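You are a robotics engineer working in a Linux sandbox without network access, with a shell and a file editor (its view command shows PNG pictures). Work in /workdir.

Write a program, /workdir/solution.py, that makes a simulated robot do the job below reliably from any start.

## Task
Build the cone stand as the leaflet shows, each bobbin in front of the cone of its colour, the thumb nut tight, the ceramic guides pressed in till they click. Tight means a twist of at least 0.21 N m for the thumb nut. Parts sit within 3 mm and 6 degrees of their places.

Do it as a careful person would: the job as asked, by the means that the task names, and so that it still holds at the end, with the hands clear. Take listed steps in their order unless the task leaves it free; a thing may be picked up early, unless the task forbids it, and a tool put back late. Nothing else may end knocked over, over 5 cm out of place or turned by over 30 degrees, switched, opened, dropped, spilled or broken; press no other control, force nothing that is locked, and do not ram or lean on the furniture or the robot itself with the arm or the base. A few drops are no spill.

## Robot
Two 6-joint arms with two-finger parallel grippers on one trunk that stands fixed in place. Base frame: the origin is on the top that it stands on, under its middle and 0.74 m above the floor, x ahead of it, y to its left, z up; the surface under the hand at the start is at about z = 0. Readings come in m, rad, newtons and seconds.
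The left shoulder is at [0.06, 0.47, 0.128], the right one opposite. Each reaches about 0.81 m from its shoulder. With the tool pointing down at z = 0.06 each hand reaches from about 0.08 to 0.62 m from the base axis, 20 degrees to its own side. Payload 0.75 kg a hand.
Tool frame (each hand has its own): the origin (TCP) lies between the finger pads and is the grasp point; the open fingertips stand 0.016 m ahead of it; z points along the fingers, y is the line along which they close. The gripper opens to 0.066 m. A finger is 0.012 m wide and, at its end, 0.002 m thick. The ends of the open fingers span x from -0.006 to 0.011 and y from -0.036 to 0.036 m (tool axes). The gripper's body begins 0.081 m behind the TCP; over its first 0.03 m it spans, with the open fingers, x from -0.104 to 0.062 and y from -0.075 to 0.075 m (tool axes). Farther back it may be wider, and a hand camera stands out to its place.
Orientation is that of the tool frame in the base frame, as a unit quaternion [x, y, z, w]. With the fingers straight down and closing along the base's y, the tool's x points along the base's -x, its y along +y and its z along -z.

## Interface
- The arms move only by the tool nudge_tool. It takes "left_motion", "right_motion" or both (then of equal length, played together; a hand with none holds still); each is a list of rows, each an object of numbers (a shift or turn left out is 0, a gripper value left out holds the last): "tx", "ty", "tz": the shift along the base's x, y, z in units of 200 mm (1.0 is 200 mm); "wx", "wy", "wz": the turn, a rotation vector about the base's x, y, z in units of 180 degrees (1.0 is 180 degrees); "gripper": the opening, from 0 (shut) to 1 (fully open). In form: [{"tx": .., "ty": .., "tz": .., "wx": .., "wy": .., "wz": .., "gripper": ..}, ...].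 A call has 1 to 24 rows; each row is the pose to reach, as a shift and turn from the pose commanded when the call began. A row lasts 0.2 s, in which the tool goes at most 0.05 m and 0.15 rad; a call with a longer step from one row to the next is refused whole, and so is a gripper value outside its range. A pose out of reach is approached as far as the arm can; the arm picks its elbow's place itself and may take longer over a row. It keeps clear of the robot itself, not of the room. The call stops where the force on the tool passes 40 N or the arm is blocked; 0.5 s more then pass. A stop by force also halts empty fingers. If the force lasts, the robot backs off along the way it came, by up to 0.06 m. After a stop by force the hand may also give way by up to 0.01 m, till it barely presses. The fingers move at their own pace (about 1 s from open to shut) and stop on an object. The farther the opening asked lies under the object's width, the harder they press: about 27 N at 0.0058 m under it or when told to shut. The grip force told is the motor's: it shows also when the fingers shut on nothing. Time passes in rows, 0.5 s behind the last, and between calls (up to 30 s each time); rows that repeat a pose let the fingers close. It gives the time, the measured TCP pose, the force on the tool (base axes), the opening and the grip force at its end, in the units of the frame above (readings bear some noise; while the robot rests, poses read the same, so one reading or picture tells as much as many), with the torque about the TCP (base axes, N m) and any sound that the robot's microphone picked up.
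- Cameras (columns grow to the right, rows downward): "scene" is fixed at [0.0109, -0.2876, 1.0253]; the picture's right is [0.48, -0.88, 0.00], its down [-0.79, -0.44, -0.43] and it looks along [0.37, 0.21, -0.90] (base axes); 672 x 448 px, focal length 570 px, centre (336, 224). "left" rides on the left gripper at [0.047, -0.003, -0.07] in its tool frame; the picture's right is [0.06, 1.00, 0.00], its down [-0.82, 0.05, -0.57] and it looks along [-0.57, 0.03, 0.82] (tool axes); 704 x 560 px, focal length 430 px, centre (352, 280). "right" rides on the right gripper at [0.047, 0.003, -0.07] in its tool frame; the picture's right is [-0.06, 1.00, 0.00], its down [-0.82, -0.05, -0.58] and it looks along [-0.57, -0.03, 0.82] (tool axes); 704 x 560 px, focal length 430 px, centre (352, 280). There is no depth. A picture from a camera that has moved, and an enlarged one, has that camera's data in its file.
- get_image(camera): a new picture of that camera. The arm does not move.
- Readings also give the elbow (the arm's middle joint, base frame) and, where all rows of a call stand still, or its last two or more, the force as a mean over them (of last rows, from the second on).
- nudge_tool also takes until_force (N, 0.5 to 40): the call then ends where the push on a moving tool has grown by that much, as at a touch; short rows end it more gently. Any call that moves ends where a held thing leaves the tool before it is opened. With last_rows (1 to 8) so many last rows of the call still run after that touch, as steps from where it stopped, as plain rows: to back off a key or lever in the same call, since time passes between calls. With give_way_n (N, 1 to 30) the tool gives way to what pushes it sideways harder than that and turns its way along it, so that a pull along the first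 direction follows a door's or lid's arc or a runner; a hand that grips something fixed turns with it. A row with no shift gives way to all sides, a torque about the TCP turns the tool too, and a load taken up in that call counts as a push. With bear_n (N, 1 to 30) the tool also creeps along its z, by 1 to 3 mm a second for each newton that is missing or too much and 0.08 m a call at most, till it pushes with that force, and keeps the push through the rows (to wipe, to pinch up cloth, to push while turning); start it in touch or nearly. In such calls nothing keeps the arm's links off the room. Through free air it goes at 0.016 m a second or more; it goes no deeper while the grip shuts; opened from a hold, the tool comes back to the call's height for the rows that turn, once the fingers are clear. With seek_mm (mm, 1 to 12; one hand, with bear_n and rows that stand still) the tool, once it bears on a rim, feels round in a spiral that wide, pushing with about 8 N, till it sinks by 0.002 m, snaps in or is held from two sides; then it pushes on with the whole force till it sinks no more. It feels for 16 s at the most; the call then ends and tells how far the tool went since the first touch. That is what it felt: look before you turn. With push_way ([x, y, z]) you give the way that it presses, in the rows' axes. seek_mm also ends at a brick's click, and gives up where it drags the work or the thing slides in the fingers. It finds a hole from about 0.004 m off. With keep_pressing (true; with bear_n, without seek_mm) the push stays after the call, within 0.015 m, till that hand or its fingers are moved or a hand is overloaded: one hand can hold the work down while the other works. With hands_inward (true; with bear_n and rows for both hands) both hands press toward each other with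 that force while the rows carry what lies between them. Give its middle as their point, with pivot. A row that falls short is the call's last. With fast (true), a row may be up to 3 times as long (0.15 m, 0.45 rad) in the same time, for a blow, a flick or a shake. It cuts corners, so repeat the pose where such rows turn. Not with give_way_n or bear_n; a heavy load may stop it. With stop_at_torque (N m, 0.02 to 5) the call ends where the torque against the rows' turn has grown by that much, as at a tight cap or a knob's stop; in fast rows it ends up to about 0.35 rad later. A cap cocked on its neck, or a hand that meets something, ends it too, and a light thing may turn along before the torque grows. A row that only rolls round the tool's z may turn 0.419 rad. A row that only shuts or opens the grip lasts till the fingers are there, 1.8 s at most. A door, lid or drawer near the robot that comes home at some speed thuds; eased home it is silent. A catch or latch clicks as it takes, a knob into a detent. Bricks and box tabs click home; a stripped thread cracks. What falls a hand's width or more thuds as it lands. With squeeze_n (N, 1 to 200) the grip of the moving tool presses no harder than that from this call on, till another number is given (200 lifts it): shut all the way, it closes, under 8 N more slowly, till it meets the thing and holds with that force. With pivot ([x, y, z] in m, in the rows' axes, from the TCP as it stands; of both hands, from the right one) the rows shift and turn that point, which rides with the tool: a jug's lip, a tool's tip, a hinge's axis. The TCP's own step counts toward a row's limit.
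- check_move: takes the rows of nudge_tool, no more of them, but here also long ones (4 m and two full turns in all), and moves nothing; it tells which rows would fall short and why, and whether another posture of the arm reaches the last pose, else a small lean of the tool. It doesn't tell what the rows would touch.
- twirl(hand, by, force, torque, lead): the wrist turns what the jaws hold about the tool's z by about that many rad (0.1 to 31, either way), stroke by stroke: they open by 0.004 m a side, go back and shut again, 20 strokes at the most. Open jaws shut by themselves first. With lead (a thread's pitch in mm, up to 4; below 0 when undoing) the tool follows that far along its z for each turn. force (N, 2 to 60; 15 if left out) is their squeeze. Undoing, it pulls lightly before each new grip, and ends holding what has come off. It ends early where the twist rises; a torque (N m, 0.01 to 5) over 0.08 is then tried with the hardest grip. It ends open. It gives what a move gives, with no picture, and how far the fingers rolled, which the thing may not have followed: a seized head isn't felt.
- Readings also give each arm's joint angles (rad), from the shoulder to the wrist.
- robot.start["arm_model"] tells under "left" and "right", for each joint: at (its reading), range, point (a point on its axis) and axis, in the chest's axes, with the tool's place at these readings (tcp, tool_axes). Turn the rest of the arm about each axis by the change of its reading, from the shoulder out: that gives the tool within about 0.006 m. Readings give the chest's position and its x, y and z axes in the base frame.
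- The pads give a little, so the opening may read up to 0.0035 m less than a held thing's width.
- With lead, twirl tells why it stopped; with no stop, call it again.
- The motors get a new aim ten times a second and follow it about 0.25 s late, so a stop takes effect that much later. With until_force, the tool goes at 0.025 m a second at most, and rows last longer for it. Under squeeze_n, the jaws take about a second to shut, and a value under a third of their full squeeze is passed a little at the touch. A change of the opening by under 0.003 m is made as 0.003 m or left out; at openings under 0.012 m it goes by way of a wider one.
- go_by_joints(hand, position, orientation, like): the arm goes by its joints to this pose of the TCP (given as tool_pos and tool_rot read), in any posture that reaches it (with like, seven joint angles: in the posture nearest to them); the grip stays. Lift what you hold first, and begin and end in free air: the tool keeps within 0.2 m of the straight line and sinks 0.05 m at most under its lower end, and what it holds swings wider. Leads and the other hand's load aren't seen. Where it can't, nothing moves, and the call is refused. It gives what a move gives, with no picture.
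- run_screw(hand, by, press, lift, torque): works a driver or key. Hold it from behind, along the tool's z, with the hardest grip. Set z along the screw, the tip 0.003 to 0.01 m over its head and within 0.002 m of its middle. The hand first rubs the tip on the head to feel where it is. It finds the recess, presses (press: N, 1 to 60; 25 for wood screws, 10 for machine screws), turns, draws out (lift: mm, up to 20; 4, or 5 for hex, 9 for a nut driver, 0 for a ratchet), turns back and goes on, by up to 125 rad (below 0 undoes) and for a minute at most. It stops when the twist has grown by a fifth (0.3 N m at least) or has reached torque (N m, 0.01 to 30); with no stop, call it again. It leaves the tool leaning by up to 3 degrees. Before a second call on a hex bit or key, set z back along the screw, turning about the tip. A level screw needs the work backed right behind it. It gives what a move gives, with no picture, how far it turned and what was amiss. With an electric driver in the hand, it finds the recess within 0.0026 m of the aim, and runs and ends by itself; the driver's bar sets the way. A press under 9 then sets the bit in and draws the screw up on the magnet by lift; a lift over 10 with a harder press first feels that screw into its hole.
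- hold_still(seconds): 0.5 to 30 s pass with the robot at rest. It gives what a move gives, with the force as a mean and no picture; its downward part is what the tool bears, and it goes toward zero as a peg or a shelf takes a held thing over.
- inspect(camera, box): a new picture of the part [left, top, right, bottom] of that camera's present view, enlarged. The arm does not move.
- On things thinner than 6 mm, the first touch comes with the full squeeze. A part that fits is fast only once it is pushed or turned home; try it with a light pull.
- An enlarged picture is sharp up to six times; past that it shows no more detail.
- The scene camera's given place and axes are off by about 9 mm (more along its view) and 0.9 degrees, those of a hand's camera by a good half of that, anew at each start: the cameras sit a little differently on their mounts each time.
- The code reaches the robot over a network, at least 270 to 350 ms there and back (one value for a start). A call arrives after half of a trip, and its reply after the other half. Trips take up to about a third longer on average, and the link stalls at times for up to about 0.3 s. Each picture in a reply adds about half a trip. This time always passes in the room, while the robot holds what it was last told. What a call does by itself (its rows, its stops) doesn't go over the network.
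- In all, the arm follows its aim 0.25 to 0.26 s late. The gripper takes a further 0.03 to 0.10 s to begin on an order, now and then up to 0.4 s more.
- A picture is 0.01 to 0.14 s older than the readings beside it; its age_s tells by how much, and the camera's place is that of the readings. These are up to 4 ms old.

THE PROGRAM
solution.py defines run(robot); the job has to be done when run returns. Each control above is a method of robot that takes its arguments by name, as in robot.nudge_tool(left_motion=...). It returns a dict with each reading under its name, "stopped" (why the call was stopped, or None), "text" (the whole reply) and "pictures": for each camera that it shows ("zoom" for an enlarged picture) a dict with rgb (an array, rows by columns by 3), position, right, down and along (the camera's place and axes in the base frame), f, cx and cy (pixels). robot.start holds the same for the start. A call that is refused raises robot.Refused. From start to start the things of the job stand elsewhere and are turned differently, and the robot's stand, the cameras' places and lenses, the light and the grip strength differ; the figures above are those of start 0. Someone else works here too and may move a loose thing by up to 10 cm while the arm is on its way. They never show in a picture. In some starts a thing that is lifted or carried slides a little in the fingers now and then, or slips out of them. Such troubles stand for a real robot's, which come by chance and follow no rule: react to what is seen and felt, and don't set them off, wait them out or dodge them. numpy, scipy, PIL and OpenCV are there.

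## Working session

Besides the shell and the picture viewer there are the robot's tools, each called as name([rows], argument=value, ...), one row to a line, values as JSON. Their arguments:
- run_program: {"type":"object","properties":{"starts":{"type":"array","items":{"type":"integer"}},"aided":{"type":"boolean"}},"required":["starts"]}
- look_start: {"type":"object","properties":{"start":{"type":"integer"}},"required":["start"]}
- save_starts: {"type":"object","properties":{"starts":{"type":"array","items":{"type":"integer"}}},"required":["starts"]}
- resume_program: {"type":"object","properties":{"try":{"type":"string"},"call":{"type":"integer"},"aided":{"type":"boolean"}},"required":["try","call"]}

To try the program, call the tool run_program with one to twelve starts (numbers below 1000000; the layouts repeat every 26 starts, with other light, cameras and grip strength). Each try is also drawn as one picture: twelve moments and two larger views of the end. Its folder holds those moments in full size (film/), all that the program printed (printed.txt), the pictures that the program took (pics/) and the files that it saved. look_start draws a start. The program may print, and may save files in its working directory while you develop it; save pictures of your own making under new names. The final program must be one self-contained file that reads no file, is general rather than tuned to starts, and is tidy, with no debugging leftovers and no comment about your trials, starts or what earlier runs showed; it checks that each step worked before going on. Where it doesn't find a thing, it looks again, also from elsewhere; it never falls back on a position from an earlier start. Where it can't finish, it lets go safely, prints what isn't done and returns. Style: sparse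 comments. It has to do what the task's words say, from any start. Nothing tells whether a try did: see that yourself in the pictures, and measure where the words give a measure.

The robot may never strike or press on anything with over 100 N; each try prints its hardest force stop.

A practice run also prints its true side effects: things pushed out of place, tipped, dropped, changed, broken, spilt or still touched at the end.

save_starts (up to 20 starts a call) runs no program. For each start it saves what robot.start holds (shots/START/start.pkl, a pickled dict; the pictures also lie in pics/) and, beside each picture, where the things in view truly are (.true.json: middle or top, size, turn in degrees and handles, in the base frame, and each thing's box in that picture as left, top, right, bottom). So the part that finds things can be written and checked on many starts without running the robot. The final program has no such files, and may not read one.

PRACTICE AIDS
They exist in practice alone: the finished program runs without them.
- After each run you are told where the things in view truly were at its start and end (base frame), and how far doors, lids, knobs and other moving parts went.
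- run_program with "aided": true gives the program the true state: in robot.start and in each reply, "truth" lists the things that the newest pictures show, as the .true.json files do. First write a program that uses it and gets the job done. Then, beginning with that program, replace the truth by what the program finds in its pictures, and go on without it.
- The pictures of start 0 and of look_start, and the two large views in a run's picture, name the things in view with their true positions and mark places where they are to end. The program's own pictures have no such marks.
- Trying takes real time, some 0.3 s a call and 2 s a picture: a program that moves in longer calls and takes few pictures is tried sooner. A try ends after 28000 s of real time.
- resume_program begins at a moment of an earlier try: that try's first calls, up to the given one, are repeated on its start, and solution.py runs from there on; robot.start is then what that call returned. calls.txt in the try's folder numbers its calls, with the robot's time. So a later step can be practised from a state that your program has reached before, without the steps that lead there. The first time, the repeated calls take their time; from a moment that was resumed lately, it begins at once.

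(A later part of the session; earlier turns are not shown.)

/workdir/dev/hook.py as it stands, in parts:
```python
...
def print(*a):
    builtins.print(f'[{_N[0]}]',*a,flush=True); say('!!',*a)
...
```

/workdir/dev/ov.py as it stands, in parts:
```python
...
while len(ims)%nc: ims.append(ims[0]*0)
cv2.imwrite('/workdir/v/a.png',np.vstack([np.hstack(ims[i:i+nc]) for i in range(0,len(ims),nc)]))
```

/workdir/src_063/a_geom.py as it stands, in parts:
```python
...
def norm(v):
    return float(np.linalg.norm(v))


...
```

run_program(starts=[364,365,366,367,368,369,370,371,372,373,374,375])

```text
start 364: the program ran to its end; ended at 1288 s after 642 calls; force stops 0; side effects: none; picture: runs/063_start364/film.png
truly, at the start (base frame, m): cone stand base middle [0.331, -0.147, 0.021], turned 31.0 degrees; square mast middle [0.448, -0.493, 0.121], turned -92.0 degrees; spindle middle [0.331, 0.044, 0.062], turned 81.0 degrees; cone dish middle [0.358, 0.217, 0.015], turned 81.0 degrees; felt pad middle [0.261, 0.127, 0.02], turned 81.0 degrees; cone holder middle [0.26, 0.252, 0.027], turned 110.0 degrees; brown thread cone middle [0.428, 0.115, 0.05], turned 81.0 degrees; large brown bobbin middle [0.391, -0.52, 0.015], turned 176.0 degrees; spindle middle [0.411, 0.032, 0.062], turned 81.0 degrees; cone dish middle [0.344, 0.128, 0.015], turned 81.0 degrees; felt pad middle [0.25, 0.05, 0.02], turned 81.0 degrees; cone holder middle [0.275, 0.192, 0.027], turned 81.0 degrees; blue thread cone middle [0.442, 0.204, 0.05], turned 81.0 degrees; large blue bobbin middle [0.375, -0.45, 0.015], turned 88.0 degrees; guide arm middle [0.301, -0.417, 0.022], turned -92.0 degrees; thick washer middle [0.446, -0.418, 0.019], turned 88.0 degrees
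truly, at the end (base frame, m): cone stand base middle [0.23, -0.08, 0.021], turned 0.0 degrees; square mast middle [0.23, -0.07, 0.126], turned 0.0 degrees; cone dish middle [0.298, -0.07, 0.037], turned 75.0 degrees; cone holder middle [0.298, -0.07, 0.06], turned 130.0 degrees; brown thread cone middle [0.161, -0.071, 0.083], turned 74.0 degrees; large brown bobbin middle [0.205, -0.125, 0.02], turned -14.0 degrees; spindle middle [0.298, -0.07, 0.067], turned 60.0 degrees; cone dish middle [0.162, -0.07, 0.037], turned -6.0 degrees; felt pad middle [0.162, -0.07, 0.039], turned 32.0 degrees; cone holder middle [0.162, -0.071, 0.06], turned -5.0 degrees; blue thread cone middle [0.297, -0.071, 0.083], turned 97.0 degrees; large blue bobbin middle [0.257, -0.125, 0.02], turned 142.0 degrees; guide arm middle [0.23, -0.07, 0.218], turned -179.0 degrees; thick washer middle [0.23, -0.07, 0.225], turned 107.0 degrees; thumb nut middle [0.23, -0.07, 0.236], turned 71.0 degrees; ceramic thread guide middle [0.298, -0.068, 0.224], turned 130.0 degrees
The cone stand is built.

start 365: the program ran to its end; ended at 1254 s after 591 calls; force stops 0; side effects: none; picture: runs/063_start365/film.png
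truly, at the start (base frame, m): cone stand base middle [0.346, -0.155, 0.021], turned -151.0 degrees; square mast middle [0.457, -0.477, 0.121], turned -85.0 degrees; spindle middle [0.353, 0.057, 0.062], turned 87.0 degrees; cone dish middle [0.361, 0.232, 0.015], turned 87.0 degrees; felt pad middle [0.274, 0.133, 0.02], turned 87.0 degrees; cone holder middle [0.284, 0.255, 0.027], turned 87.0 degrees; brown thread cone middle [0.442, 0.138, 0.05], turned 87.0 degrees; large brown bobbin middle [0.383, -0.498, 0.015], turned 95.0 degrees; spindle middle [0.433, 0.053, 0.062], turned 87.0 degrees; cone dish middle [0.357, 0.142, 0.015], turned 87.0 degrees; felt pad middle [0.271, 0.055, 0.02], turned 87.0 degrees; cone holder middle [0.417, 0.199, 0.027], turned 3.0 degrees; blue thread cone middle [0.466, 0.261, 0.05], turned -20.0 degrees; large blue bobbin middle [0.379, -0.444, 0.015], turned 95.0 degrees; guide arm middle [0.302, -0.42, 0.022], turned -85.0 degrees; thick washer middle [0.446, -0.403, 0.019], turned 95.0 degrees
truly, at the end (base frame, m): cone stand base middle [0.228, -0.06, 0.021], turned 177.0 degrees; square mast middle [0.228, -0.07, 0.126], turned -3.0 degrees; spindle middle [0.295, -0.073, 0.067], turned 66.0 degrees; cone dish middle [0.16, -0.066, 0.037], turned -15.0 degrees; felt pad middle [0.16, -0.066, 0.039], turned 14.0 degrees; brown thread cone middle [0.295, -0.072, 0.083], turned 24.0 degrees; large brown bobbin middle [0.256, -0.016, 0.02], turned 84.0 degrees; spindle middle [0.16, -0.066, 0.067], turned 56.0 degrees; cone dish middle [0.295, -0.072, 0.037], turned -28.0 degrees; felt pad middle [0.295, -0.072, 0.039], turned 124.0 degrees; cone holder middle [0.295, -0.072, 0.06], turned -73.0 degrees; blue thread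 cone middle [0.161, -0.065, 0.083], turned -64.0 degrees; large blue bobbin middle [0.204, -0.013, 0.02], turned 155.0 degrees; guide arm middle [0.228, -0.07, 0.218], turned 178.0 degrees; thick washer middle [0.227, -0.069, 0.225], turned 82.0 degrees; thumb nut middle [0.228, -0.07, 0.236], turned 96.0 degrees
The cone stand is built.

start 366: the program ran to its end; ended at 1324 s after 667 calls; force stops 0; side effects: none; picture: runs/063_start366/film.png
truly, at the start (base frame, m): cone stand base middle [0.367, -0.016, 0.021], turned 22.0 degrees; square mast middle [0.439, -0.385, 0.121], turned -96.0 degrees; spindle middle [0.355, 0.14, 0.062], turned 90.0 degrees; cone dish middle [0.355, 0.315, 0.015], turned 90.0 degrees; felt pad middle [0.273, 0.212, 0.02], turned 90.0 degrees; cone holder middle [0.274, 0.391, 0.011], turned -33.0 degrees; brown thread cone middle [0.44, 0.225, 0.05], turned 90.0 degrees; large brown bobbin middle [0.363, -0.393, 0.015], turned 84.0 degrees; spindle middle [0.435, 0.14, 0.062], turned 90.0 degrees; cone dish middle [0.355, 0.225, 0.015], turned 90.0 degrees; felt pad middle [0.273, 0.134, 0.02], turned 90.0 degrees; cone holder middle [0.277, 0.278, 0.027], turned 90.0 degrees; blue thread cone middle [0.44, 0.315, 0.05], turned 90.0 degrees; large blue bobbin middle [0.355, -0.324, 0.015], turned -10.0 degrees; guide arm middle [0.297, -0.3, 0.022], turned -96.0 degrees; thick washer middle [0.442, -0.31, 0.019], turned 84.0 degrees
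truly, at the end (base frame, m): cone stand base middle [0.221, -0.08, 0.021], turned 20.0 degrees; square mast middle [0.217, -0.071, 0.126], turned 18.0 degrees; spindle middle [0.153, -0.094, 0.067], turned 50.0 degrees; cone dish middle [0.281, -0.047, 0.037], turned 101.0 degrees; cone holder middle [0.281, -0.047, 0.06], turned -122.0 degrees; brown thread cone middle [0.153, -0.096, 0.083], turned -21.0 degrees; large brown bobbin middle [0.212, -0.131, 0.02], turned -180.0 degrees; spindle middle [0.281, -0.047, 0.067], turned 74.0 degrees; cone dish middle [0.153, -0.095, 0.037], turned -9.0 degrees; felt pad middle [0.153, -0.095, 0.039], turned 120.0 degrees; blue thread cone middle [0.282, -0.047, 0.083], turned 83.0 degrees; large blue bobbin middle [0.261, -0.113, 0.02], turned 39.0 degrees; guide arm middle [0.217, -0.071, 0.218], turned -160.0 degrees; thick washer middle [0.217, -0.07, 0.225], turned 97.0 degrees; thumb nut middle [0.217, -0.071, 0.236], turned -3.0 degrees; ceramic thread guide middle [0.281, -0.047, 0.224], turned 107.0 degrees
The cone stand is built.

start 367: the program ran to its end; ended at 1246 s after 622 calls; force stops 0; side effects: none; picture: runs/063_start367/film.png
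truly, at the start (base frame, m): cone stand base middle [0.403, -0.11, 0.021], turned -95.0 degrees; square mast middle [0.445, -0.459, 0.121], turned -90.0 degrees; spindle middle [0.342, 0.103, 0.062], turned 91.0 degrees; cone dish middle [0.338, 0.278, 0.015], turned 91.0 degrees; felt pad middle [0.258, 0.173, 0.02], turned 91.0 degrees; cone holder middle [0.231, 0.306, 0.027], turned -141.0 degrees; brown thread cone middle [0.425, 0.19, 0.05], turned 91.0 degrees; large brown bobbin middle [0.37, -0.474, 0.015], turned 90.0 degrees; spindle middle [0.422, 0.105, 0.062], turned 91.0 degrees; cone dish middle [0.34, 0.188, 0.015], turned 91.0 degrees; felt pad middle [0.26, 0.095, 0.02], turned 91.0 degrees; cone holder middle [0.277, 0.245, 0.027], turned 64.0 degrees; blue thread cone middle [0.423, 0.28, 0.05], turned 91.0 degrees; large blue bobbin middle [0.37, -0.419, 0.015], turned 90.0 degrees; guide arm middle [0.295, -0.389, 0.022], turned -90.0 degrees; thick washer middle [0.44, -0.384, 0.019], turned 90.0 degrees
truly, at the end (base frame, m): cone stand base middle [0.19, -0.071, 0.021], turned -139.0 degrees; square mast middle [0.197, -0.078, 0.126], turned -47.0 degrees; cone dish middle [0.146, -0.123, 0.037], turned 79.0 degrees; cone holder middle [0.146, -0.123, 0.06], turned -139.0 degrees; brown thread cone middle [0.249, -0.035, 0.083], turned 52.0 degrees; large brown bobbin middle [0.18, -0.02, 0.02], turned 108.0 degrees; spindle middle [0.146, -0.123, 0.067], turned 51.0 degrees; cone dish middle [0.248, -0.033, 0.037], turned 71.0 degrees; cone holder middle [0.249, -0.034, 0.06], turned -22.0 degrees; blue thread cone middle [0.147, -0.123, 0.083], turned -3.0 degrees; large blue bobbin middle [0.141, -0.054, 0.02], turned 159.0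 degrees; guide arm middle [0.197, -0.078, 0.218], turned -139.0 degrees; thumb nut middle [0.197, -0.078, 0.236], turned -70.0 degrees; ceramic thread guide middle [0.146, -0.123, 0.224], turned 143.0 degrees; ceramic thread guide middle [0.248, -0.033, 0.224], turned 137.0 degrees; flannel middle [0.296, 0.445, 0.021], its own corners [[0.317, 0.435, 0.001], [0.221, 0.467, 0.001], [0.352, 0.372, 0.029], [0.426, 0.388, 0.005]], 25% lying open
The cone stand is built.

start 368: the program ran to its end; ended at 1142 s after 590 calls; force stops 0; side effects: none; picture: runs/063_start368/film.png
truly, at the start (base frame, m): cone stand base middle [0.37, -0.153, 0.021], turned 44.0 degrees; square mast middle [0.444, -0.499, 0.121], turned -93.0 degrees; spindle middle [0.355, 0.04, 0.062], turned 90.0 degrees; cone dish middle [0.355, 0.215, 0.015], turned 90.0 degrees; felt pad middle [0.273, 0.112, 0.02], turned 90.0 degrees; cone holder middle [0.277, 0.235, 0.027], turned 90.0 degrees; brown thread cone middle [0.454, 0.091, 0.05], turned -65.0 degrees; large brown bobbin middle [0.368, -0.51, 0.015], turned 87.0 degrees; spindle middle [0.435, 0.04, 0.062], turned 90.0 degrees; cone dish middle [0.355, 0.125, 0.015], turned 90.0 degrees; felt pad middle [0.273, 0.034, 0.02], turned 90.0 degrees; cone holder middle [0.277, 0.178, 0.027], turned 90.0 degrees; blue thread cone middle [0.44, 0.215, 0.05], turned 90.0 degrees; large blue bobbin middle [0.371, -0.455, 0.015], turned 87.0 degrees; guide arm middle [0.298, -0.421, 0.022], turned -93.0 degrees; thick washer middle [0.443, -0.424, 0.019], turned 87.0 degrees
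truly, at the end (base frame, m): cone stand base middle [0.227, -0.1, 0.021], turned 16.0 degrees; square mast middle [0.224, -0.091, 0.126], turned 16.0 degrees; cone dish middle [0.29, -0.072, 0.037], turned -21.0 degrees; felt pad middle [0.29, -0.072, 0.039], turned 22.0 degrees; brown thread cone middle [0.16, -0.11, 0.083], turned -54.0 degrees; large brown bobbin middle [0.214, -0.151, 0.02], turned 156.0 degrees; spindle middle [0.29, -0.072, 0.067], turned 74.0 degrees; cone dish middle [0.159, -0.109, 0.037], turned 36.0 degrees; felt pad middle [0.159, -0.109, 0.039], turned 125.0 degrees; blue thread cone middle [0.29, -0.072, 0.083], turned 0.0 degrees; large blue bobbin middle [0.264, -0.137, 0.02], turned 135.0 degrees; guide arm middle [0.224, -0.091, 0.218], turned -164.0 degrees; thick washer middle [0.224, -0.09, 0.225], turned 149.0 degrees; thumb nut middle [0.224, -0.091, 0.236], turned 78.0 degrees; ceramic thread guide middle [0.289, -0.072, 0.224], turned 144.0 degrees; ceramic thread guide middle [0.159, -0.11, 0.224], turned 152.0 degrees
The cone stand is built.

start 369: the program ran to its end; ended at 1666 s after 773 calls; force stops 0; side effects: none; picture: runs/063_start369/film.png
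truly, at the start (base frame, m): cone stand base middle [0.357, -0.152, 0.021], turned 6.0 degrees; square mast middle [0.424, -0.476, 0.121], turned -91.0 degrees; spindle middle [0.355, 0.04, 0.062], turned 90.0 degrees; cone dish middle [0.355, 0.215, 0.015], turned 90.0 degrees; felt pad middle [0.273, 0.112, 0.02], turned 90.0 degrees; cone holder middle [0.28, 0.196, 0.027], turned 34.0 degrees; brown thread cone middle [0.44, 0.125, 0.05], turned 90.0 degrees; large brown bobbin middle [0.349, -0.489, 0.015], turned 89.0 degrees; spindle middle [0.435, 0.04, 0.062], turned 90.0 degrees; cone dish middle [0.355, 0.125, 0.015], turned 90.0 degrees; felt pad middle [0.273, 0.034, 0.02], turned 90.0 degrees; cone holder middle [0.507, 0.015, 0.011], turned 79.0 degrees; blue thread cone middle [0.44, 0.215, 0.05], turned 90.0 degrees; large blue bobbin middle [0.35, -0.434, 0.015], turned 89.0 degrees; guide arm middle [0.275, -0.402, 0.022], turned -91.0 degrees; thick washer middle [0.421, -0.401, 0.019], turned 89.0 degrees
truly, at the end (base frame, m): cone stand base middle [0.233, -0.089, 0.021], turned 7.0 degrees; square mast middle [0.232, -0.08, 0.126], turned 7.0 degrees; cone dish middle [0.3, -0.072, 0.037], turned 83.0 degrees; felt pad middle [0.3, -0.071, 0.039], turned 143.0 degrees; brown thread cone middle [0.165, -0.088, 0.083], turned 41.0 degrees; large brown bobbin middle [0.212, -0.137, 0.02], turned 172.0 degrees; spindle middle [0.299, -0.071, 0.067], turned 70.0 degrees; cone dish middle [0.165, -0.088, 0.037], turned 6.0 degrees; felt pad middle [0.164, -0.088, 0.039], turned 87.0 degrees; cone holder middle [0.3, -0.072, 0.06], turned -44.0 degrees; blue thread cone middle [0.299, -0.072, 0.083], turned 12.0 degrees; large blue bobbin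 middle [0.264, -0.131, 0.02], turned 38.0 degrees; guide arm middle [0.232, -0.08, 0.218], turned -173.0 degrees; thick washer middle [0.232, -0.08, 0.225], turned 84.0 degrees; thumb nut middle [0.232, -0.08, 0.236], turned 114.0 degrees; ceramic thread guide middle [0.299, -0.071, 0.224], turned 112.0 degrees
the fingers closed to 0 mm on the holder; trying again
The cone stand is built.

start 370: the program ran to its end; ended at 1240 s after 634 calls; force stops 0; side effects: none; picture: runs/063_start370/film.png
truly, at the start (base frame, m): cone stand base middle [0.337, -0.045, 0.021], turned 20.0 degrees; square mast middle [0.449, -0.396, 0.121], turned -90.0 degrees; spindle middle [0.333, 0.124, 0.062], turned 83.0 degrees; cone dish middle [0.353, 0.298, 0.015], turned 83.0 degrees; felt pad middle [0.26, 0.205, 0.02], turned 83.0 degrees; cone holder middle [0.293, 0.371, 0.011], turned -5.0 degrees; brown thread cone middle [0.427, 0.199, 0.05], turned 83.0 degrees; large brown bobbin middle [0.374, -0.411, 0.015], turned 90.0 degrees; spindle middle [0.412, 0.115, 0.062], turned 83.0 degrees; cone dish middle [0.343, 0.209, 0.015], turned 83.0 degrees; felt pad middle [0.251, 0.128, 0.02], turned 83.0 degrees; cone holder middle [0.282, 0.302, 0.027], turned -102.0 degrees; blue thread cone middle [0.438, 0.288, 0.05], turned 83.0 degrees; large blue bobbin middle [0.363, -0.339, 0.015], turned 136.0 degrees; guide arm middle [0.298, -0.326, 0.022], turned -90.0 degrees; thick washer middle [0.443, -0.321, 0.019], turned 90.0 degrees
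truly, at the end (base frame, m): cone stand base middle [0.226, -0.079, 0.021], turned 18.0 degrees; square mast middle [0.222, -0.07, 0.126], turned 18.0 degrees; cone dish middle [0.287, -0.049, 0.037], turned -38.0 degrees; brown thread cone middle [0.158, -0.093, 0.083], turned -24.0 degrees; large brown bobbin middle [0.215, -0.131, 0.02], turned 74.0 degrees; spindle middle [0.287, -0.049, 0.067], turned 68.0 degrees; cone dish middle [0.158, -0.092, 0.037], turned -21.0 degrees; felt pad middle [0.157, -0.092, 0.039], turned -1.0 degrees; cone holder middle [0.158, -0.092, 0.06], turned -88.0 degrees; blue thread cone middle [0.286, -0.048, 0.083], turned -5.0 degrees; large blue bobbin middle [0.264, -0.114, 0.02], turned 91.0 degrees; guide arm middle [0.222, -0.07, 0.218], turned -160.0 degrees; thick washer middle [0.222, -0.07, 0.225], turned 65.0 degrees; thumb nut middle [0.222, -0.07, 0.236], turned 76.0 degrees; ceramic thread guide middle [0.286, -0.047, 0.224], turned 115.0 degrees; ceramic thread guide middle [0.158, -0.093, 0.224], turned -167.0 degrees
the holder does not show where it should be; trying again
The cone stand is built.

start 371: the program ran to its end; ended at 1486 s after 725 calls; force stops 0; side effects: none; picture: runs/063_start371/film.png
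truly, at the start (base frame, m): cone stand base middle [0.341, -0.158, 0.021], turned 93.0 degrees; square mast middle [0.422, -0.505, 0.121], turned -94.0 degrees; spindle middle [0.355, 0.04, 0.062], turned 90.0 degrees; cone dish middle [0.355, 0.215, 0.015], turned 90.0 degrees; felt pad middle [0.273, 0.112, 0.02], turned 90.0 degrees; cone holder middle [0.251, 0.252, 0.027], turned 26.0 degrees; brown thread cone middle [0.44, 0.125, 0.05], turned 90.0 degrees; large brown bobbin middle [0.346, -0.515, 0.015], turned 86.0 degrees; spindle middle [0.435, 0.04, 0.062], turned 90.0 degrees; cone dish middle [0.355, 0.125, 0.015], turned 90.0 degrees; felt pad middle [0.273, 0.034, 0.02], turned 90.0 degrees; cone holder middle [0.277, 0.178, 0.027], turned 90.0 degrees; blue thread cone middle [0.44, 0.215, 0.05], turned 90.0 degrees; large blue bobbin middle [0.334, -0.458, 0.015], turned -147.0 degrees; guide arm middle [0.277, -0.425, 0.022], turned -94.0 degrees; thick washer middle [0.422, -0.43, 0.019], turned 86.0 degrees
truly, at the end (base frame, m): cone stand base middle [0.164, -0.055, 0.021], turned 101.0 degrees; square mast middle [0.154, -0.057, 0.126], turned 11.0 degrees; cone dish middle [0.142, 0.01, 0.037], turned 54.0 degrees; brown thread cone middle [0.168, -0.123, 0.083], turned 18.0 degrees; large brown bobbin middle [0.213, -0.072, 0.02], turned -161.0 degrees; spindle middle [0.141, 0.01, 0.067], turned 55.0 degrees; cone dish middle [0.168, -0.124, 0.037], turned -19.0 degrees; felt pad middle [0.168, -0.123, 0.039], turned 112.0 degrees; blue thread cone middle [0.141, 0.011, 0.083], turned 54.0 degrees; large blue bobbin middle [0.203, -0.021, 0.02], turned -73.0 degrees; guide arm middle [0.154, -0.057, 0.218], turned -79.0 degrees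; thumb nut middle [0.154, -0.057, 0.236], turned 101.0 degrees; ceramic thread guide middle [0.141, 0.01, 0.224], turned -154.0 degrees; ceramic thread guide middle [0.166, -0.124, 0.224], turned -9.0 degrees; flannel middle [0.296, 0.395, 0.021], its own corners [[0.317, 0.384, 0.001], [0.221, 0.417, 0.001], [0.352, 0.322, 0.029], [0.426, 0.338, 0.005]], 25% lying open; mast parts board middle [0.345, -0.43, 0.02], turned -94.0 degrees
the fingers do not get round the spindle; trying again
the guide does not show where it should be; trying again
The cone stand is built.

start 372: the program ran to its end; ended at 1429 s after 693 calls; force stops 0; side effects: none; picture: runs/063_start372/film.png
truly, at the start (base frame, m): cone stand base middle [0.318, -0.109, 0.021], turned -89.0 degrees; square mast middle [0.428, -0.453, 0.121], turned -94.0 degrees; spindle middle [0.355, 0.09, 0.062], turned 90.0 degrees; cone dish middle [0.357, 0.298, 0.015], turned -176.0 degrees; felt pad middle [0.273, 0.162, 0.02], turned 90.0 degrees; cone holder middle [0.262, 0.34, 0.011], turned 177.0 degrees; brown thread cone middle [0.44, 0.175, 0.05], turned 90.0 degrees; large brown bobbin middle [0.352, -0.462, 0.015], turned 86.0 degrees; spindle middle [0.435, 0.09, 0.062], turned 90.0 degrees; cone dish middle [0.355, 0.175, 0.015], turned 90.0 degrees; felt pad middle [0.273, 0.084, 0.02], turned 90.0 degrees; cone holder middle [0.265, 0.252, 0.027], turned -104.0 degrees; blue thread cone middle [0.44, 0.265, 0.05], turned 90.0 degrees; large blue bobbin middle [0.356, -0.408, 0.015], turned 86.0 degrees; guide arm middle [0.283, -0.372, 0.022], turned -94.0 degrees; thick washer middle [0.428, -0.378, 0.019], turned 86.0 degrees
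truly, at the end (base frame, m): cone stand base middle [0.17, -0.055, 0.021], turned -79.0 degrees; square mast middle [0.18, -0.053, 0.126], turned 10.0 degrees; cone dish middle [0.193, -0.12, 0.037], turned -140.0 degrees; cone holder middle [0.193, -0.12, 0.06], turned -19.0 degrees; brown thread cone middle [0.168, 0.014, 0.083], turned 55.0 degrees; large brown bobbin middle [0.121, -0.037, 0.02], turned 151.0 degrees; spindle middle [0.193, -0.12, 0.067], turned 65.0 degrees; cone dish middle [0.168, 0.014, 0.037], turned 51.0 degrees; blue thread cone middle [0.194, -0.12, 0.083], turned 19.0 degrees; large blue bobbin middle [0.131, -0.089, 0.02], turned 165.0 degrees; guide arm middle [0.18, -0.053, 0.218], turned -79.0 degrees; thick washer middle [0.18, -0.053, 0.225], turned 169.0 degrees; thumb nut middle [0.18, -0.053, 0.236], turned 70.0 degrees; ceramic thread guide middle [0.193, -0.12, 0.224], turned -134.0 degrees; ceramic thread guide middle [0.167, 0.014, 0.224], turned 27.0 degrees; flannel middle [0.297, 0.445, 0.017], its own corners [[0.317, 0.435, 0.001], [0.22, 0.464, 0.001], [0.353, 0.374, 0.028], [0.426, 0.388, 0.005]], 26% lying open
The cone stand is built.

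start 373: the program ran to its end; ended at 1311 s after 683 calls; force stops 0; side effects: none; picture: runs/063_start373/film.png
truly, at the start (base frame, m): cone stand base middle [0.341, -0.068, 0.021], turned -92.0 degrees; square mast middle [0.435, -0.4, 0.121], turned -90.0 degrees; spindle middle [0.335, 0.144, 0.062], turned 75.0 degrees; cone dish middle [0.391, 0.345, 0.015], turned 173.0 degrees; felt pad middle [0.274, 0.234, 0.02], turned 75.0 degrees; cone holder middle [0.31, 0.352, 0.027], turned 75.0 degrees; brown thread cone middle [0.439, 0.204, 0.05], turned 75.0 degrees; large brown bobbin middle [0.36, -0.415, 0.015], turned 90.0 degrees; spindle middle [0.412, 0.123, 0.062], turned 75.0 degrees; cone dish middle [0.357, 0.226, 0.015], turned 75.0 degrees; felt pad middle [0.254, 0.159, 0.02], turned 75.0 degrees; cone holder middle [0.295, 0.297, 0.027], turned 75.0 degrees; blue thread cone middle [0.462, 0.291, 0.05], turned 75.0 degrees; large blue bobbin middle [0.374, -0.354, 0.015], turned 128.0 degrees; guide arm middle [0.285, -0.33, 0.022], turned -90.0 degrees; thick washer middle [0.43, -0.325, 0.019], turned 90.0 degrees
truly, at the end (base frame, m): cone stand base middle [0.202, -0.046, 0.021], turned -134.0 degrees; square mast middle [0.209, -0.052, 0.126], turned -44.0 degrees; cone dish middle [0.162, -0.102, 0.037], turned 177.0 degrees; felt pad middle [0.162, -0.101, 0.039], turned 108.0 degrees; brown thread cone middle [0.257, -0.005, 0.083], turned 42.0 degrees; large brown bobbin middle [0.187, 0.004, 0.02], turned 99.0 degrees; spindle middle [0.161, -0.102, 0.067], turned 57.0 degrees; cone dish middle [0.256, -0.004, 0.037], turned 46.0 degrees; felt pad middle [0.256, -0.004, 0.039], turned 66.0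 degrees; blue thread cone middle [0.161, -0.101, 0.083], turned 50.0 degrees; large blue bobbin middle [0.152, -0.033, 0.02], turned -138.0 degrees; guide arm middle [0.209, -0.053, 0.218], turned -134.0 degrees; thick washer middle [0.209, -0.052, 0.225], turned -92.0 degrees; thumb nut middle [0.209, -0.052, 0.236], turned 110.0 degrees; ceramic thread guide middle [0.162, -0.102, 0.224], turned 126.0 degrees; ceramic thread guide middle [0.256, -0.004, 0.224], turned 72.0 degrees
the cone sits 2 mm off its place; trying again
the washer slipped in the fingers; trying again
The cone stand is built.

start 374: the program ran to its end; ended at 1358 s after 650 calls; force stops 0; side effects: none; picture: runs/063_start374/film.png
truly, at the start (base frame, m): cone stand base middle [0.321, -0.152, 0.021], turned -99.0 degrees; square mast middle [0.449, -0.509, 0.121], turned -91.0 degrees; spindle middle [0.355, 0.04, 0.062], turned 90.0 degrees; cone dish middle [0.355, 0.215, 0.015], turned 90.0 degrees; felt pad middle [0.273, 0.112, 0.02], turned 90.0 degrees; cone holder middle [0.277, 0.235, 0.027], turned 90.0 degrees; brown thread cone middle [0.44, 0.125, 0.05], turned 90.0 degrees; large brown bobbin middle [0.373, -0.522, 0.015], turned 89.0 degrees; spindle middle [0.435, 0.04, 0.062], turned 90.0 degrees; cone dish middle [0.355, 0.125, 0.015], turned 90.0 degrees; felt pad middle [0.273, 0.034, 0.02], turned 90.0 degrees; cone holder middle [0.277, 0.178, 0.027], turned 90.0 degrees; blue thread cone middle [0.44, 0.215, 0.05], turned 90.0 degrees; large blue bobbin middle [0.387, -0.457, 0.015], turned 24.0 degrees; guide arm middle [0.3, -0.436, 0.022], turned -91.0 degrees; thick washer middle [0.445, -0.434, 0.019], turned 89.0 degrees
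truly, at the end (base frame, m): cone stand base middle [0.17, -0.061, 0.021], turned -80.0 degrees; square mast middle [0.18, -0.059, 0.126], turned 11.0 degrees; cone dish middle [0.192, -0.126, 0.037], turned 88.0 degrees; brown thread cone middle [0.168, 0.009, 0.083], turned 55.0 degrees; large brown bobbin middle [0.121, -0.044, 0.02], turned 143.0 degrees; spindle middle [0.192, -0.125, 0.067], turned 60.0 degrees; cone dish middle [0.168, 0.008, 0.037], turned 53.0 degrees; blue thread cone middle [0.192, -0.126, 0.083], turned 88.0 degrees; large blue bobbin middle [0.13, -0.094, 0.02], turned 113.0 degrees; guide arm middle [0.18, -0.059, 0.218], turned -79.0 degrees; thumb nut middle [0.18, -0.059, 0.236], turned 45.0 degrees; ceramic thread guide middle [0.193, -0.126, 0.224], turned 138.0 degrees; ceramic thread guide middle [0.167, 0.008, 0.224], turned 84.0 degrees; flannel middle [0.296, 0.395, 0.021], its own corners [[0.317, 0.385, 0.001], [0.221, 0.417, 0.001], [0.352, 0.322, 0.029], [0.426, 0.338, 0.005]], 25% lying open; mast parts board middle [0.366, -0.437, 0.02], turned -91.0 degrees; spindle parts board middle [0.353, 0.132, 0.016], turned -90.0 degrees
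no free way for the right hand; trying again
no free way for the right hand; trying again
The cone stand is built.

start 375: the program ran to its end; ended at 1291 s after 629 calls; force stops 0; side effects: none; picture: runs/063_start375/film.png
truly, at the start (base frame, m): cone stand base middle [0.35, -0.132, 0.021], turned 9.0 degrees; square mast middle [0.435, -0.492, 0.121], turned -82.0 degrees; spindle middle [0.349, 0.04, 0.062], turned 91.0 degrees; cone dish middle [0.347, 0.215, 0.015], turned 91.0 degrees; felt pad middle [0.266, 0.111, 0.02], turned 91.0 degrees; cone holder middle [0.265, 0.28, 0.011], turned -176.0 degrees; brown thread cone middle [0.433, 0.126, 0.05], turned 91.0 degrees; spindle middle [0.429, 0.041, 0.062], turned 91.0 degrees; cone dish middle [0.348, 0.125, 0.015], turned 91.0 degrees; felt pad middle [0.267, 0.033, 0.02], turned 91.0 degrees; cone holder middle [0.288, 0.187, 0.027], turned -17.0 degrees; blue thread cone middle [0.432, 0.216, 0.05], turned 91.0 degrees; large blue bobbin middle [0.355, -0.463, 0.015], turned 98.0 degrees; guide arm middle [0.277, -0.443, 0.022], turned -82.0 degrees; thick washer middle [0.42, -0.418, 0.019], turned 98.0 degrees; thumb nut middle [0.41, -0.349, 0.018], turned 98.0 degrees
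truly, at the end (base frame, m): cone stand base middle [0.238, -0.085, 0.021], turned 6.0 degrees; square mast middle [0.237, -0.075, 0.126], turned 6.0 degrees; cone dish middle [0.305, -0.068, 0.037], turned -67.0 degrees; cone holder middle [0.304, -0.068, 0.06], turned -33.0 degrees; brown thread cone middle [0.169, -0.083, 0.083], turned 19.0 degrees; spindle middle [0.304, -0.068, 0.067], turned 77.0 degrees; cone dish middle [0.169, -0.082, 0.037], turned 19.0 degrees; blue thread cone middle [0.304, -0.069, 0.083], turned 16.0 degrees; large blue bobbin middle [0.268, -0.128, 0.02], turned 148.0 degrees; guide arm middle [0.237, -0.075, 0.218], turned 7.0 degrees; thick washer middle [0.237, -0.075, 0.225], turned 171.0 degrees; thumb nut middle [0.237, -0.075, 0.236], turned 125.0 degrees; ceramic thread guide middle [0.304, -0.068, 0.224], turned -2.0 degrees; ceramic thread guide middle [0.169, -0.083, 0.224], turned -176.0 degrees; flannel middle [0.298, 0.397, 0.016], its own corners [[0.317, 0.385, 0.001], [0.221, 0.417, 0.001], [0.353, 0.324, 0.028], [0.426, 0.338, 0.005]], 26% lying open; mast parts board middle [0.342, -0.435, 0.02], turned -82.0 degrees
the guide does not show where it should be; trying again
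the guide does not show where it should be; trying again
The cone stand is built.
```

```bash
cd /workdir; ls runs/063_start364 runs/063_start364/film; cat dev/cones.py; grep -c . runs/063_start364/calls.txt; tail -3 runs/063_start364/printed.txt | cut -c1-300; grep -il "snap\|click" runs/063_start364/* 2>/dev/null
```

```text
runs/063_start364:
calls.txt
film
film.png
pics
printed.txt
solution.py

runs/063_start364/film:
00_0s.png
01_44s.png
02_96s.png
03_145s.png
04_205s.png
05_318s.png
06_447s.png
07_684s.png
08_802s.png
09_937s.png
10_1156s.png
11_1288s.png
exec(open('/workdir/dev/off.py').read())
import re
for d in sorted(sum((glob.glob(f'/workdir/runs/{r}_*') for r in sys.argv[1:]),[])):
    e=glob.glob(f'{d}/ck/*_end.pkl')
    if not e: continue
    E=load(e[0]); out=[]
    for s,n in ((0,'cone1'),(1,'mast0')):
        J=load(glob.glob(f'{d}/ck/*_{n}.pkl')[0]); nom=np.r_[BOSSES[s],42]
        f=lambda J:(inv(J.base.T)@J.placed['cone',s].T)[:3,3]*1e3-nom
        A=J.left; H=rot(EZ*heading_of(A.tool)).T@J.base.T[:3,:3]
        m=apply(inv(E.base.T),E.placed['cone',s].at(z=41))*1e3-nom
        out.append(f'{np.round(H@f(J),1)} -> {np.round(H@f(E),1)} |{norm(m[:2]):.1f}|')
    print(d[-3:],*out,sep='   ')
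642
The cone stand is built.
runs/063_start364/solution.py
```

```bash
cd /workdir; cat > dev/verify.py <<'E'
import numpy as np
# true end states copied from the tool's report: base (x,y,turn), then kind:(x,y,z[,turn])
D={
364:((230,-80,0),'mast 230 -70 126 0;dish 298 -70 37;holder 298 -70 60;brown 161 -71 83;bbrown 205 -125 20;spindle 298 -70 67;dish 162 -70 37;felt 162 -70 39;holder 162 -71 60;blue 297 -71 83;bblue 257 -125 20;arm 230 -70 218 -179;washer 230 -70 225;nut 230 -70 236;guide 298 -68 224'),
365:((228,-60,177),'mast 228 -70 126 -3;spindle 295 -73 67;dish 160 -66 37;felt 160 -66 39;brown 295 -72 83;bbrown 256 -16 20;spindle 160 -66 67;dish 295 -72 37;felt 295 -72 39;holder 295 -72 60;blue 161 -65 83;bblue 204 -13 20;arm 228 -70 218 178;washer 227 -69 225;nut 228 -70 236'),
366:((221,-80,20),'mast 217 -71 126 18;spindle 153 -94 67;dish 281 -47 37;holder 281 -47 60;brown 153 -96 83;bbrown 212 -131 20;spindle 281 -47 67;dish 153 -95 37;felt 153 -95 39;blue 282 -47 83;bblue 261 -113 20;arm 217 -71 218 -160;washer 217 -70 225;nut 217 -71 236;guide 281 -47 224'),
367:((190,-71,-139),'mast 197 -78 126 -47;dish 146 -123 37;holder 146 -123 60;brown 249 -35 83;bbrown 180 -20 20;spindle 146 -123 67;dish 248 -33 37;holder 249 -34 60;blue 147 -123 83;bblue 141 -54 20;arm 197 -78 218 -139;nut 197 -78 236;guide 146 -123 224;guide 248 -33 224'),
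368:((227,-100,16),'mast 224 -91 126 16;dish 290 -72 37;felt 290 -72 39;brown 160 -110 83;bbrown 214 -151 20;spindle 290 -72 67;dish 159 -109 37;felt 159 -109 39;blue 290 -72 83;bblue 264 -137 20;arm 224 -91 218 -164;washer 224 -90 225;nut 224 -91 236;guide 289 -72 224;guide 159 -110 224'),
369:((233,-89,7),'mast 232 -80 126 7;dish 300 -72 37;felt 300 -71 39;brown 165 -88 83;bbrown 212 -137 20;spindle 299 -71 67;dish 165 -88 37;felt 164 -88 39;holder 300 -72 60;blue 299 -72 83;bblue 264 -131 20;arm 232 -80 218 -173;washer 232 -80 225;nut 232 -80 236;guide 299 -71 224'),
370:((226,-79,18),'mast 222 -70 126 18;dish 287 -49 37;brown 158 -93 83;bbrown 215 -131 20;spindle 287 -49 67;dish 158 -92 37;felt 157 -92 39;holder 158 -92 60;blue 286 -48 83;bblue 264 -114 20;arm 222 -70 218 -160;washer 222 -70 225;nut 222 -70 236;guide 286 -47 224;guide 158 -93 224'),
371:((164,-55,101),'mast 154 -57 126 11;dish 142 10 37;brown 168 -123 83;bbrown 213 -72 20;spindle 141 10 67;dish 168 -124 37;felt 168 -123 39;blue 141 11 83;bblue 203 -21 20;arm 154 -57 218 -79;nut 154 -57 236;guide 141 10 224;guide 166 -124 224'),
372:((170,-55,-79),'mast 180 -53 126 10;dish 193 -120 37;holder 193 -120 60;brown 168 14 83;bbrown 121 -37 20;spindle 193 -120 67;dish 168 14 37;blue 194 -120 83;bblue 131 -89 20;arm 180 -53 218 -79;washer 180 -53 225;nut 180 -53 236;guide 193 -120 224;guide 167 14 224'),
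373:((202,-46,-134),'mast 209 -52 126 -44;dish 162 -102 37;felt 162 -101 39;brown 257 -5 83;bbrown 187 4 20;spindle 161 -102 67;dish 256 -4 37;felt 256 -4 39;blue 161 -101 83;bblue 152 -33 20;arm 209 -53 218 -134;washer 209 -52 225;nut 209 -52 236;guide 162 -102 224;guide 256 -4 224'),
374:((170,-61,-80),'mast 180 -59 126 11;dish 192 -126 37;brown 168 9 83;bbrown 121 -44 20;spindle 192 -125 67;dish 168 8 37;blue 192 -126 83;bblue 130 -94 20;arm 180 -59 218 -79;nut 180 -59 236;guide 193 -126 224;guide 167 8 224'),
375:((238,-85,6),'mast 237 -75 126 6;dish 305 -68 37;holder 304 -68 60;brown 169 -83 83;spindle 304 -68 67;dish 169 -82 37;blue 304 -69 83;bblue 268 -128 20;arm 237 -75 218 7;washer 237 -75 225;nut 237 -75 236;guide 304 -68 224;guide 169 -83 224'),
}
two=[(-68,10),(68,10)]; mid=[(0,10)]
N={'mast':(mid,126),'arm':(mid,218),'washer':(mid,225),'nut':(mid,236),'guide':(two,224),'dish':(two,37),'felt':(two,39),'holder':(two,60),'spindle':(two,67),
   'brown':(two[:1],83),'blue':(two[1:],83),'bbrown':([(-26,-45)],20),'bblue':([(26,-45)],20)}
for s,((x,y,t),L) in D.items():
    c,n=np.cos(np.radians(t)),np.sin(np.radians(t)); E=[];A=[]
    for item in L.split(';'):
        k,*v=item.split(); v=list(map(float,v)); p=np.array([c*(v[0]-x)+n*(v[1]-y),-n*(v[0]-x)+c*(v[1]-y)])
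        E.append((round(min(np.linalg.norm(np.r_[p-q,v[2]-N[k][1]]) for q in N[k][0]),1),k))
        if len(v)>3: per=90 if k=='mast' else 180; A.append((k,(v[3]-t+per/2)%per-per/2))
    print(s,'worst',[(float(a),b) for a,b in sorted(E)[-2:]],A)
E
python3 dev/verify.py; python3 - <<'E'
import cv2,glob,numpy as np
out=[]
for s in range(364,376):
    f=sorted(glob.glob(f'/workdir/runs/063_start{s}/film/11_*'))[0]; im=cv2.imread(f); h,w=im.shape[:2]
    k=w/672; c=im[int(110*k):int(400*k),int(200*k):int(490*k)]
    c=cv2.resize(c,(400,400),interpolation=cv2.INTER_CUBIC); cv2.putText(c,str(s),(4,20),0,.7,(0,255,255),2); out.append(c)
print(im.shape)
cv2.imwrite('/workdir/v/a.png',np.vstack([np.hstack(out[i:i+4]) for i in (0,4,8)]))
E
```

```text
364 worst [(1.4, 'brown'), (2.0, 'guide')] [('mast', 0.0), ('arm', 1.0)]
365 worst [(1.6, 'holder'), (2.0, 'blue')] [('mast', 0.0), ('arm', 1.0)]
366 worst [(1.3, 'felt'), (2.2, 'brown')] [('mast', -2.0), ('arm', 0.0)]
367 worst [(1.5, 'brown'), (1.8, 'blue')] [('mast', 2.0), ('arm', 0.0)]
368 worst [(1.0, 'bblue'), (1.4, 'brown')] [('mast', 0.0), ('arm', 0.0)]
369 worst [(1.4, 'dish'), (1.4, 'holder')] [('mast', 0.0), ('arm', 0.0)]
370 worst [(2.5, 'brown'), (2.5, 'guide')] [('mast', 0.0), ('arm', 2.0)]
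371 worst [(1.2, 'blue'), (1.2, 'guide')] [('mast', 0.0), ('arm', 0.0)]
372 worst [(1.2, 'brown'), (1.2, 'dish')] [('mast', -1.0), ('arm', 0.0)]
373 worst [(1.1, 'brown'), (1.3, 'blue')] [('mast', 0.0), ('arm', 0.0)]
374 worst [(1.3, 'spindle'), (1.4, 'guide')] [('mast', 1.0), ('arm', 1.0)]
375 worst [(1.1, 'bblue'), (1.2, 'blue')] [('mast', 0.0), ('arm', 1.0)]
(400, 640, 3)
```

View /workdir/v/a.png

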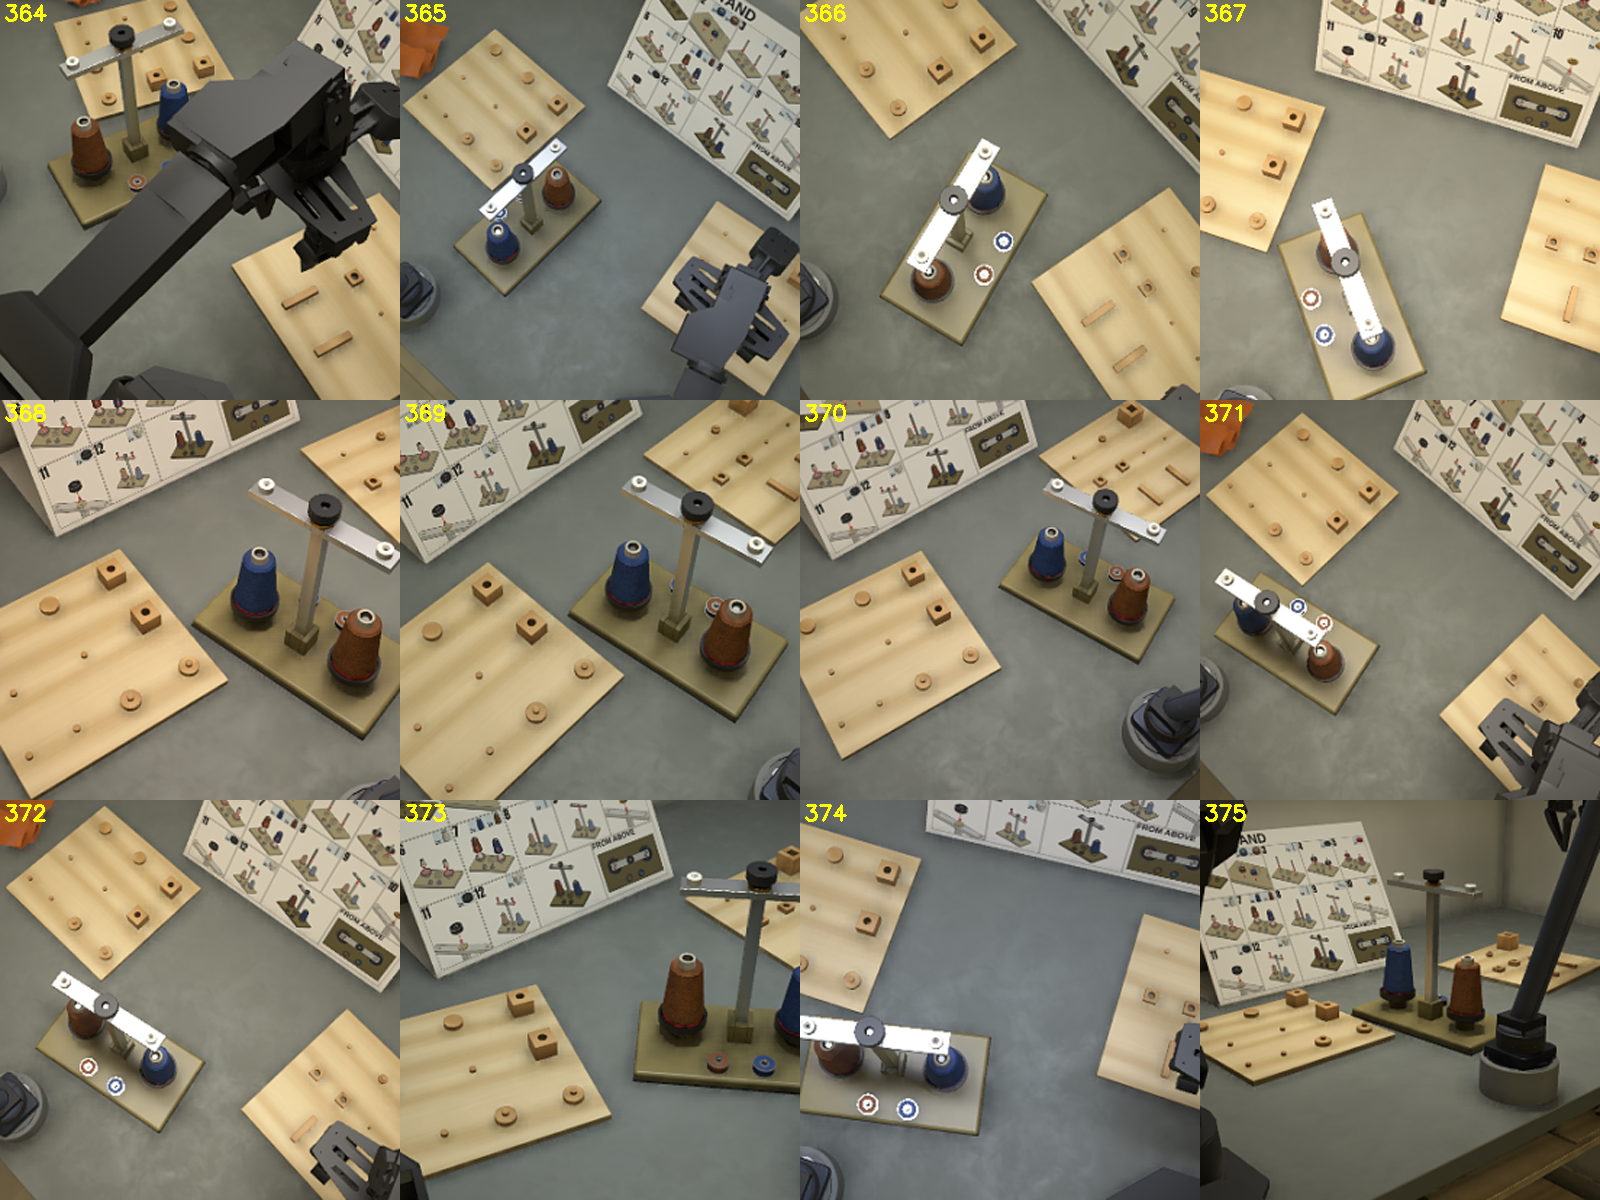

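```bash
cd /workdir; ls runs/063_start375/pics | grep png | tail -6; ls runs/063_start375/pics | wc -l; python3 - <<'E'
import cv2,glob,numpy as np
out=[]
for s,n in ((375,3),(373,1),(365,2)):
    for f in sorted(glob.glob(f'/workdir/runs/063_start{s}/pics/*.png'))[-n:]:
        im=cv2.resize(np.ascontiguousarray(cv2.imread(f)[::-1,::-1]),(528,420),interpolation=cv2.INTER_AREA); cv2.putText(im,f'{s} {f.split("/")[-1]}',(4,20),0,.6,(0,255,255),2); out.append(im)
cv2.imwrite('/workdir/v/a.png',np.vstack([np.hstack(out[:3]),np.hstack(out[3:6])]))
E
```

```text
666_right.png
669_right.png
671_right.png
683_right.png
685_right.png
687_right.png
386
```

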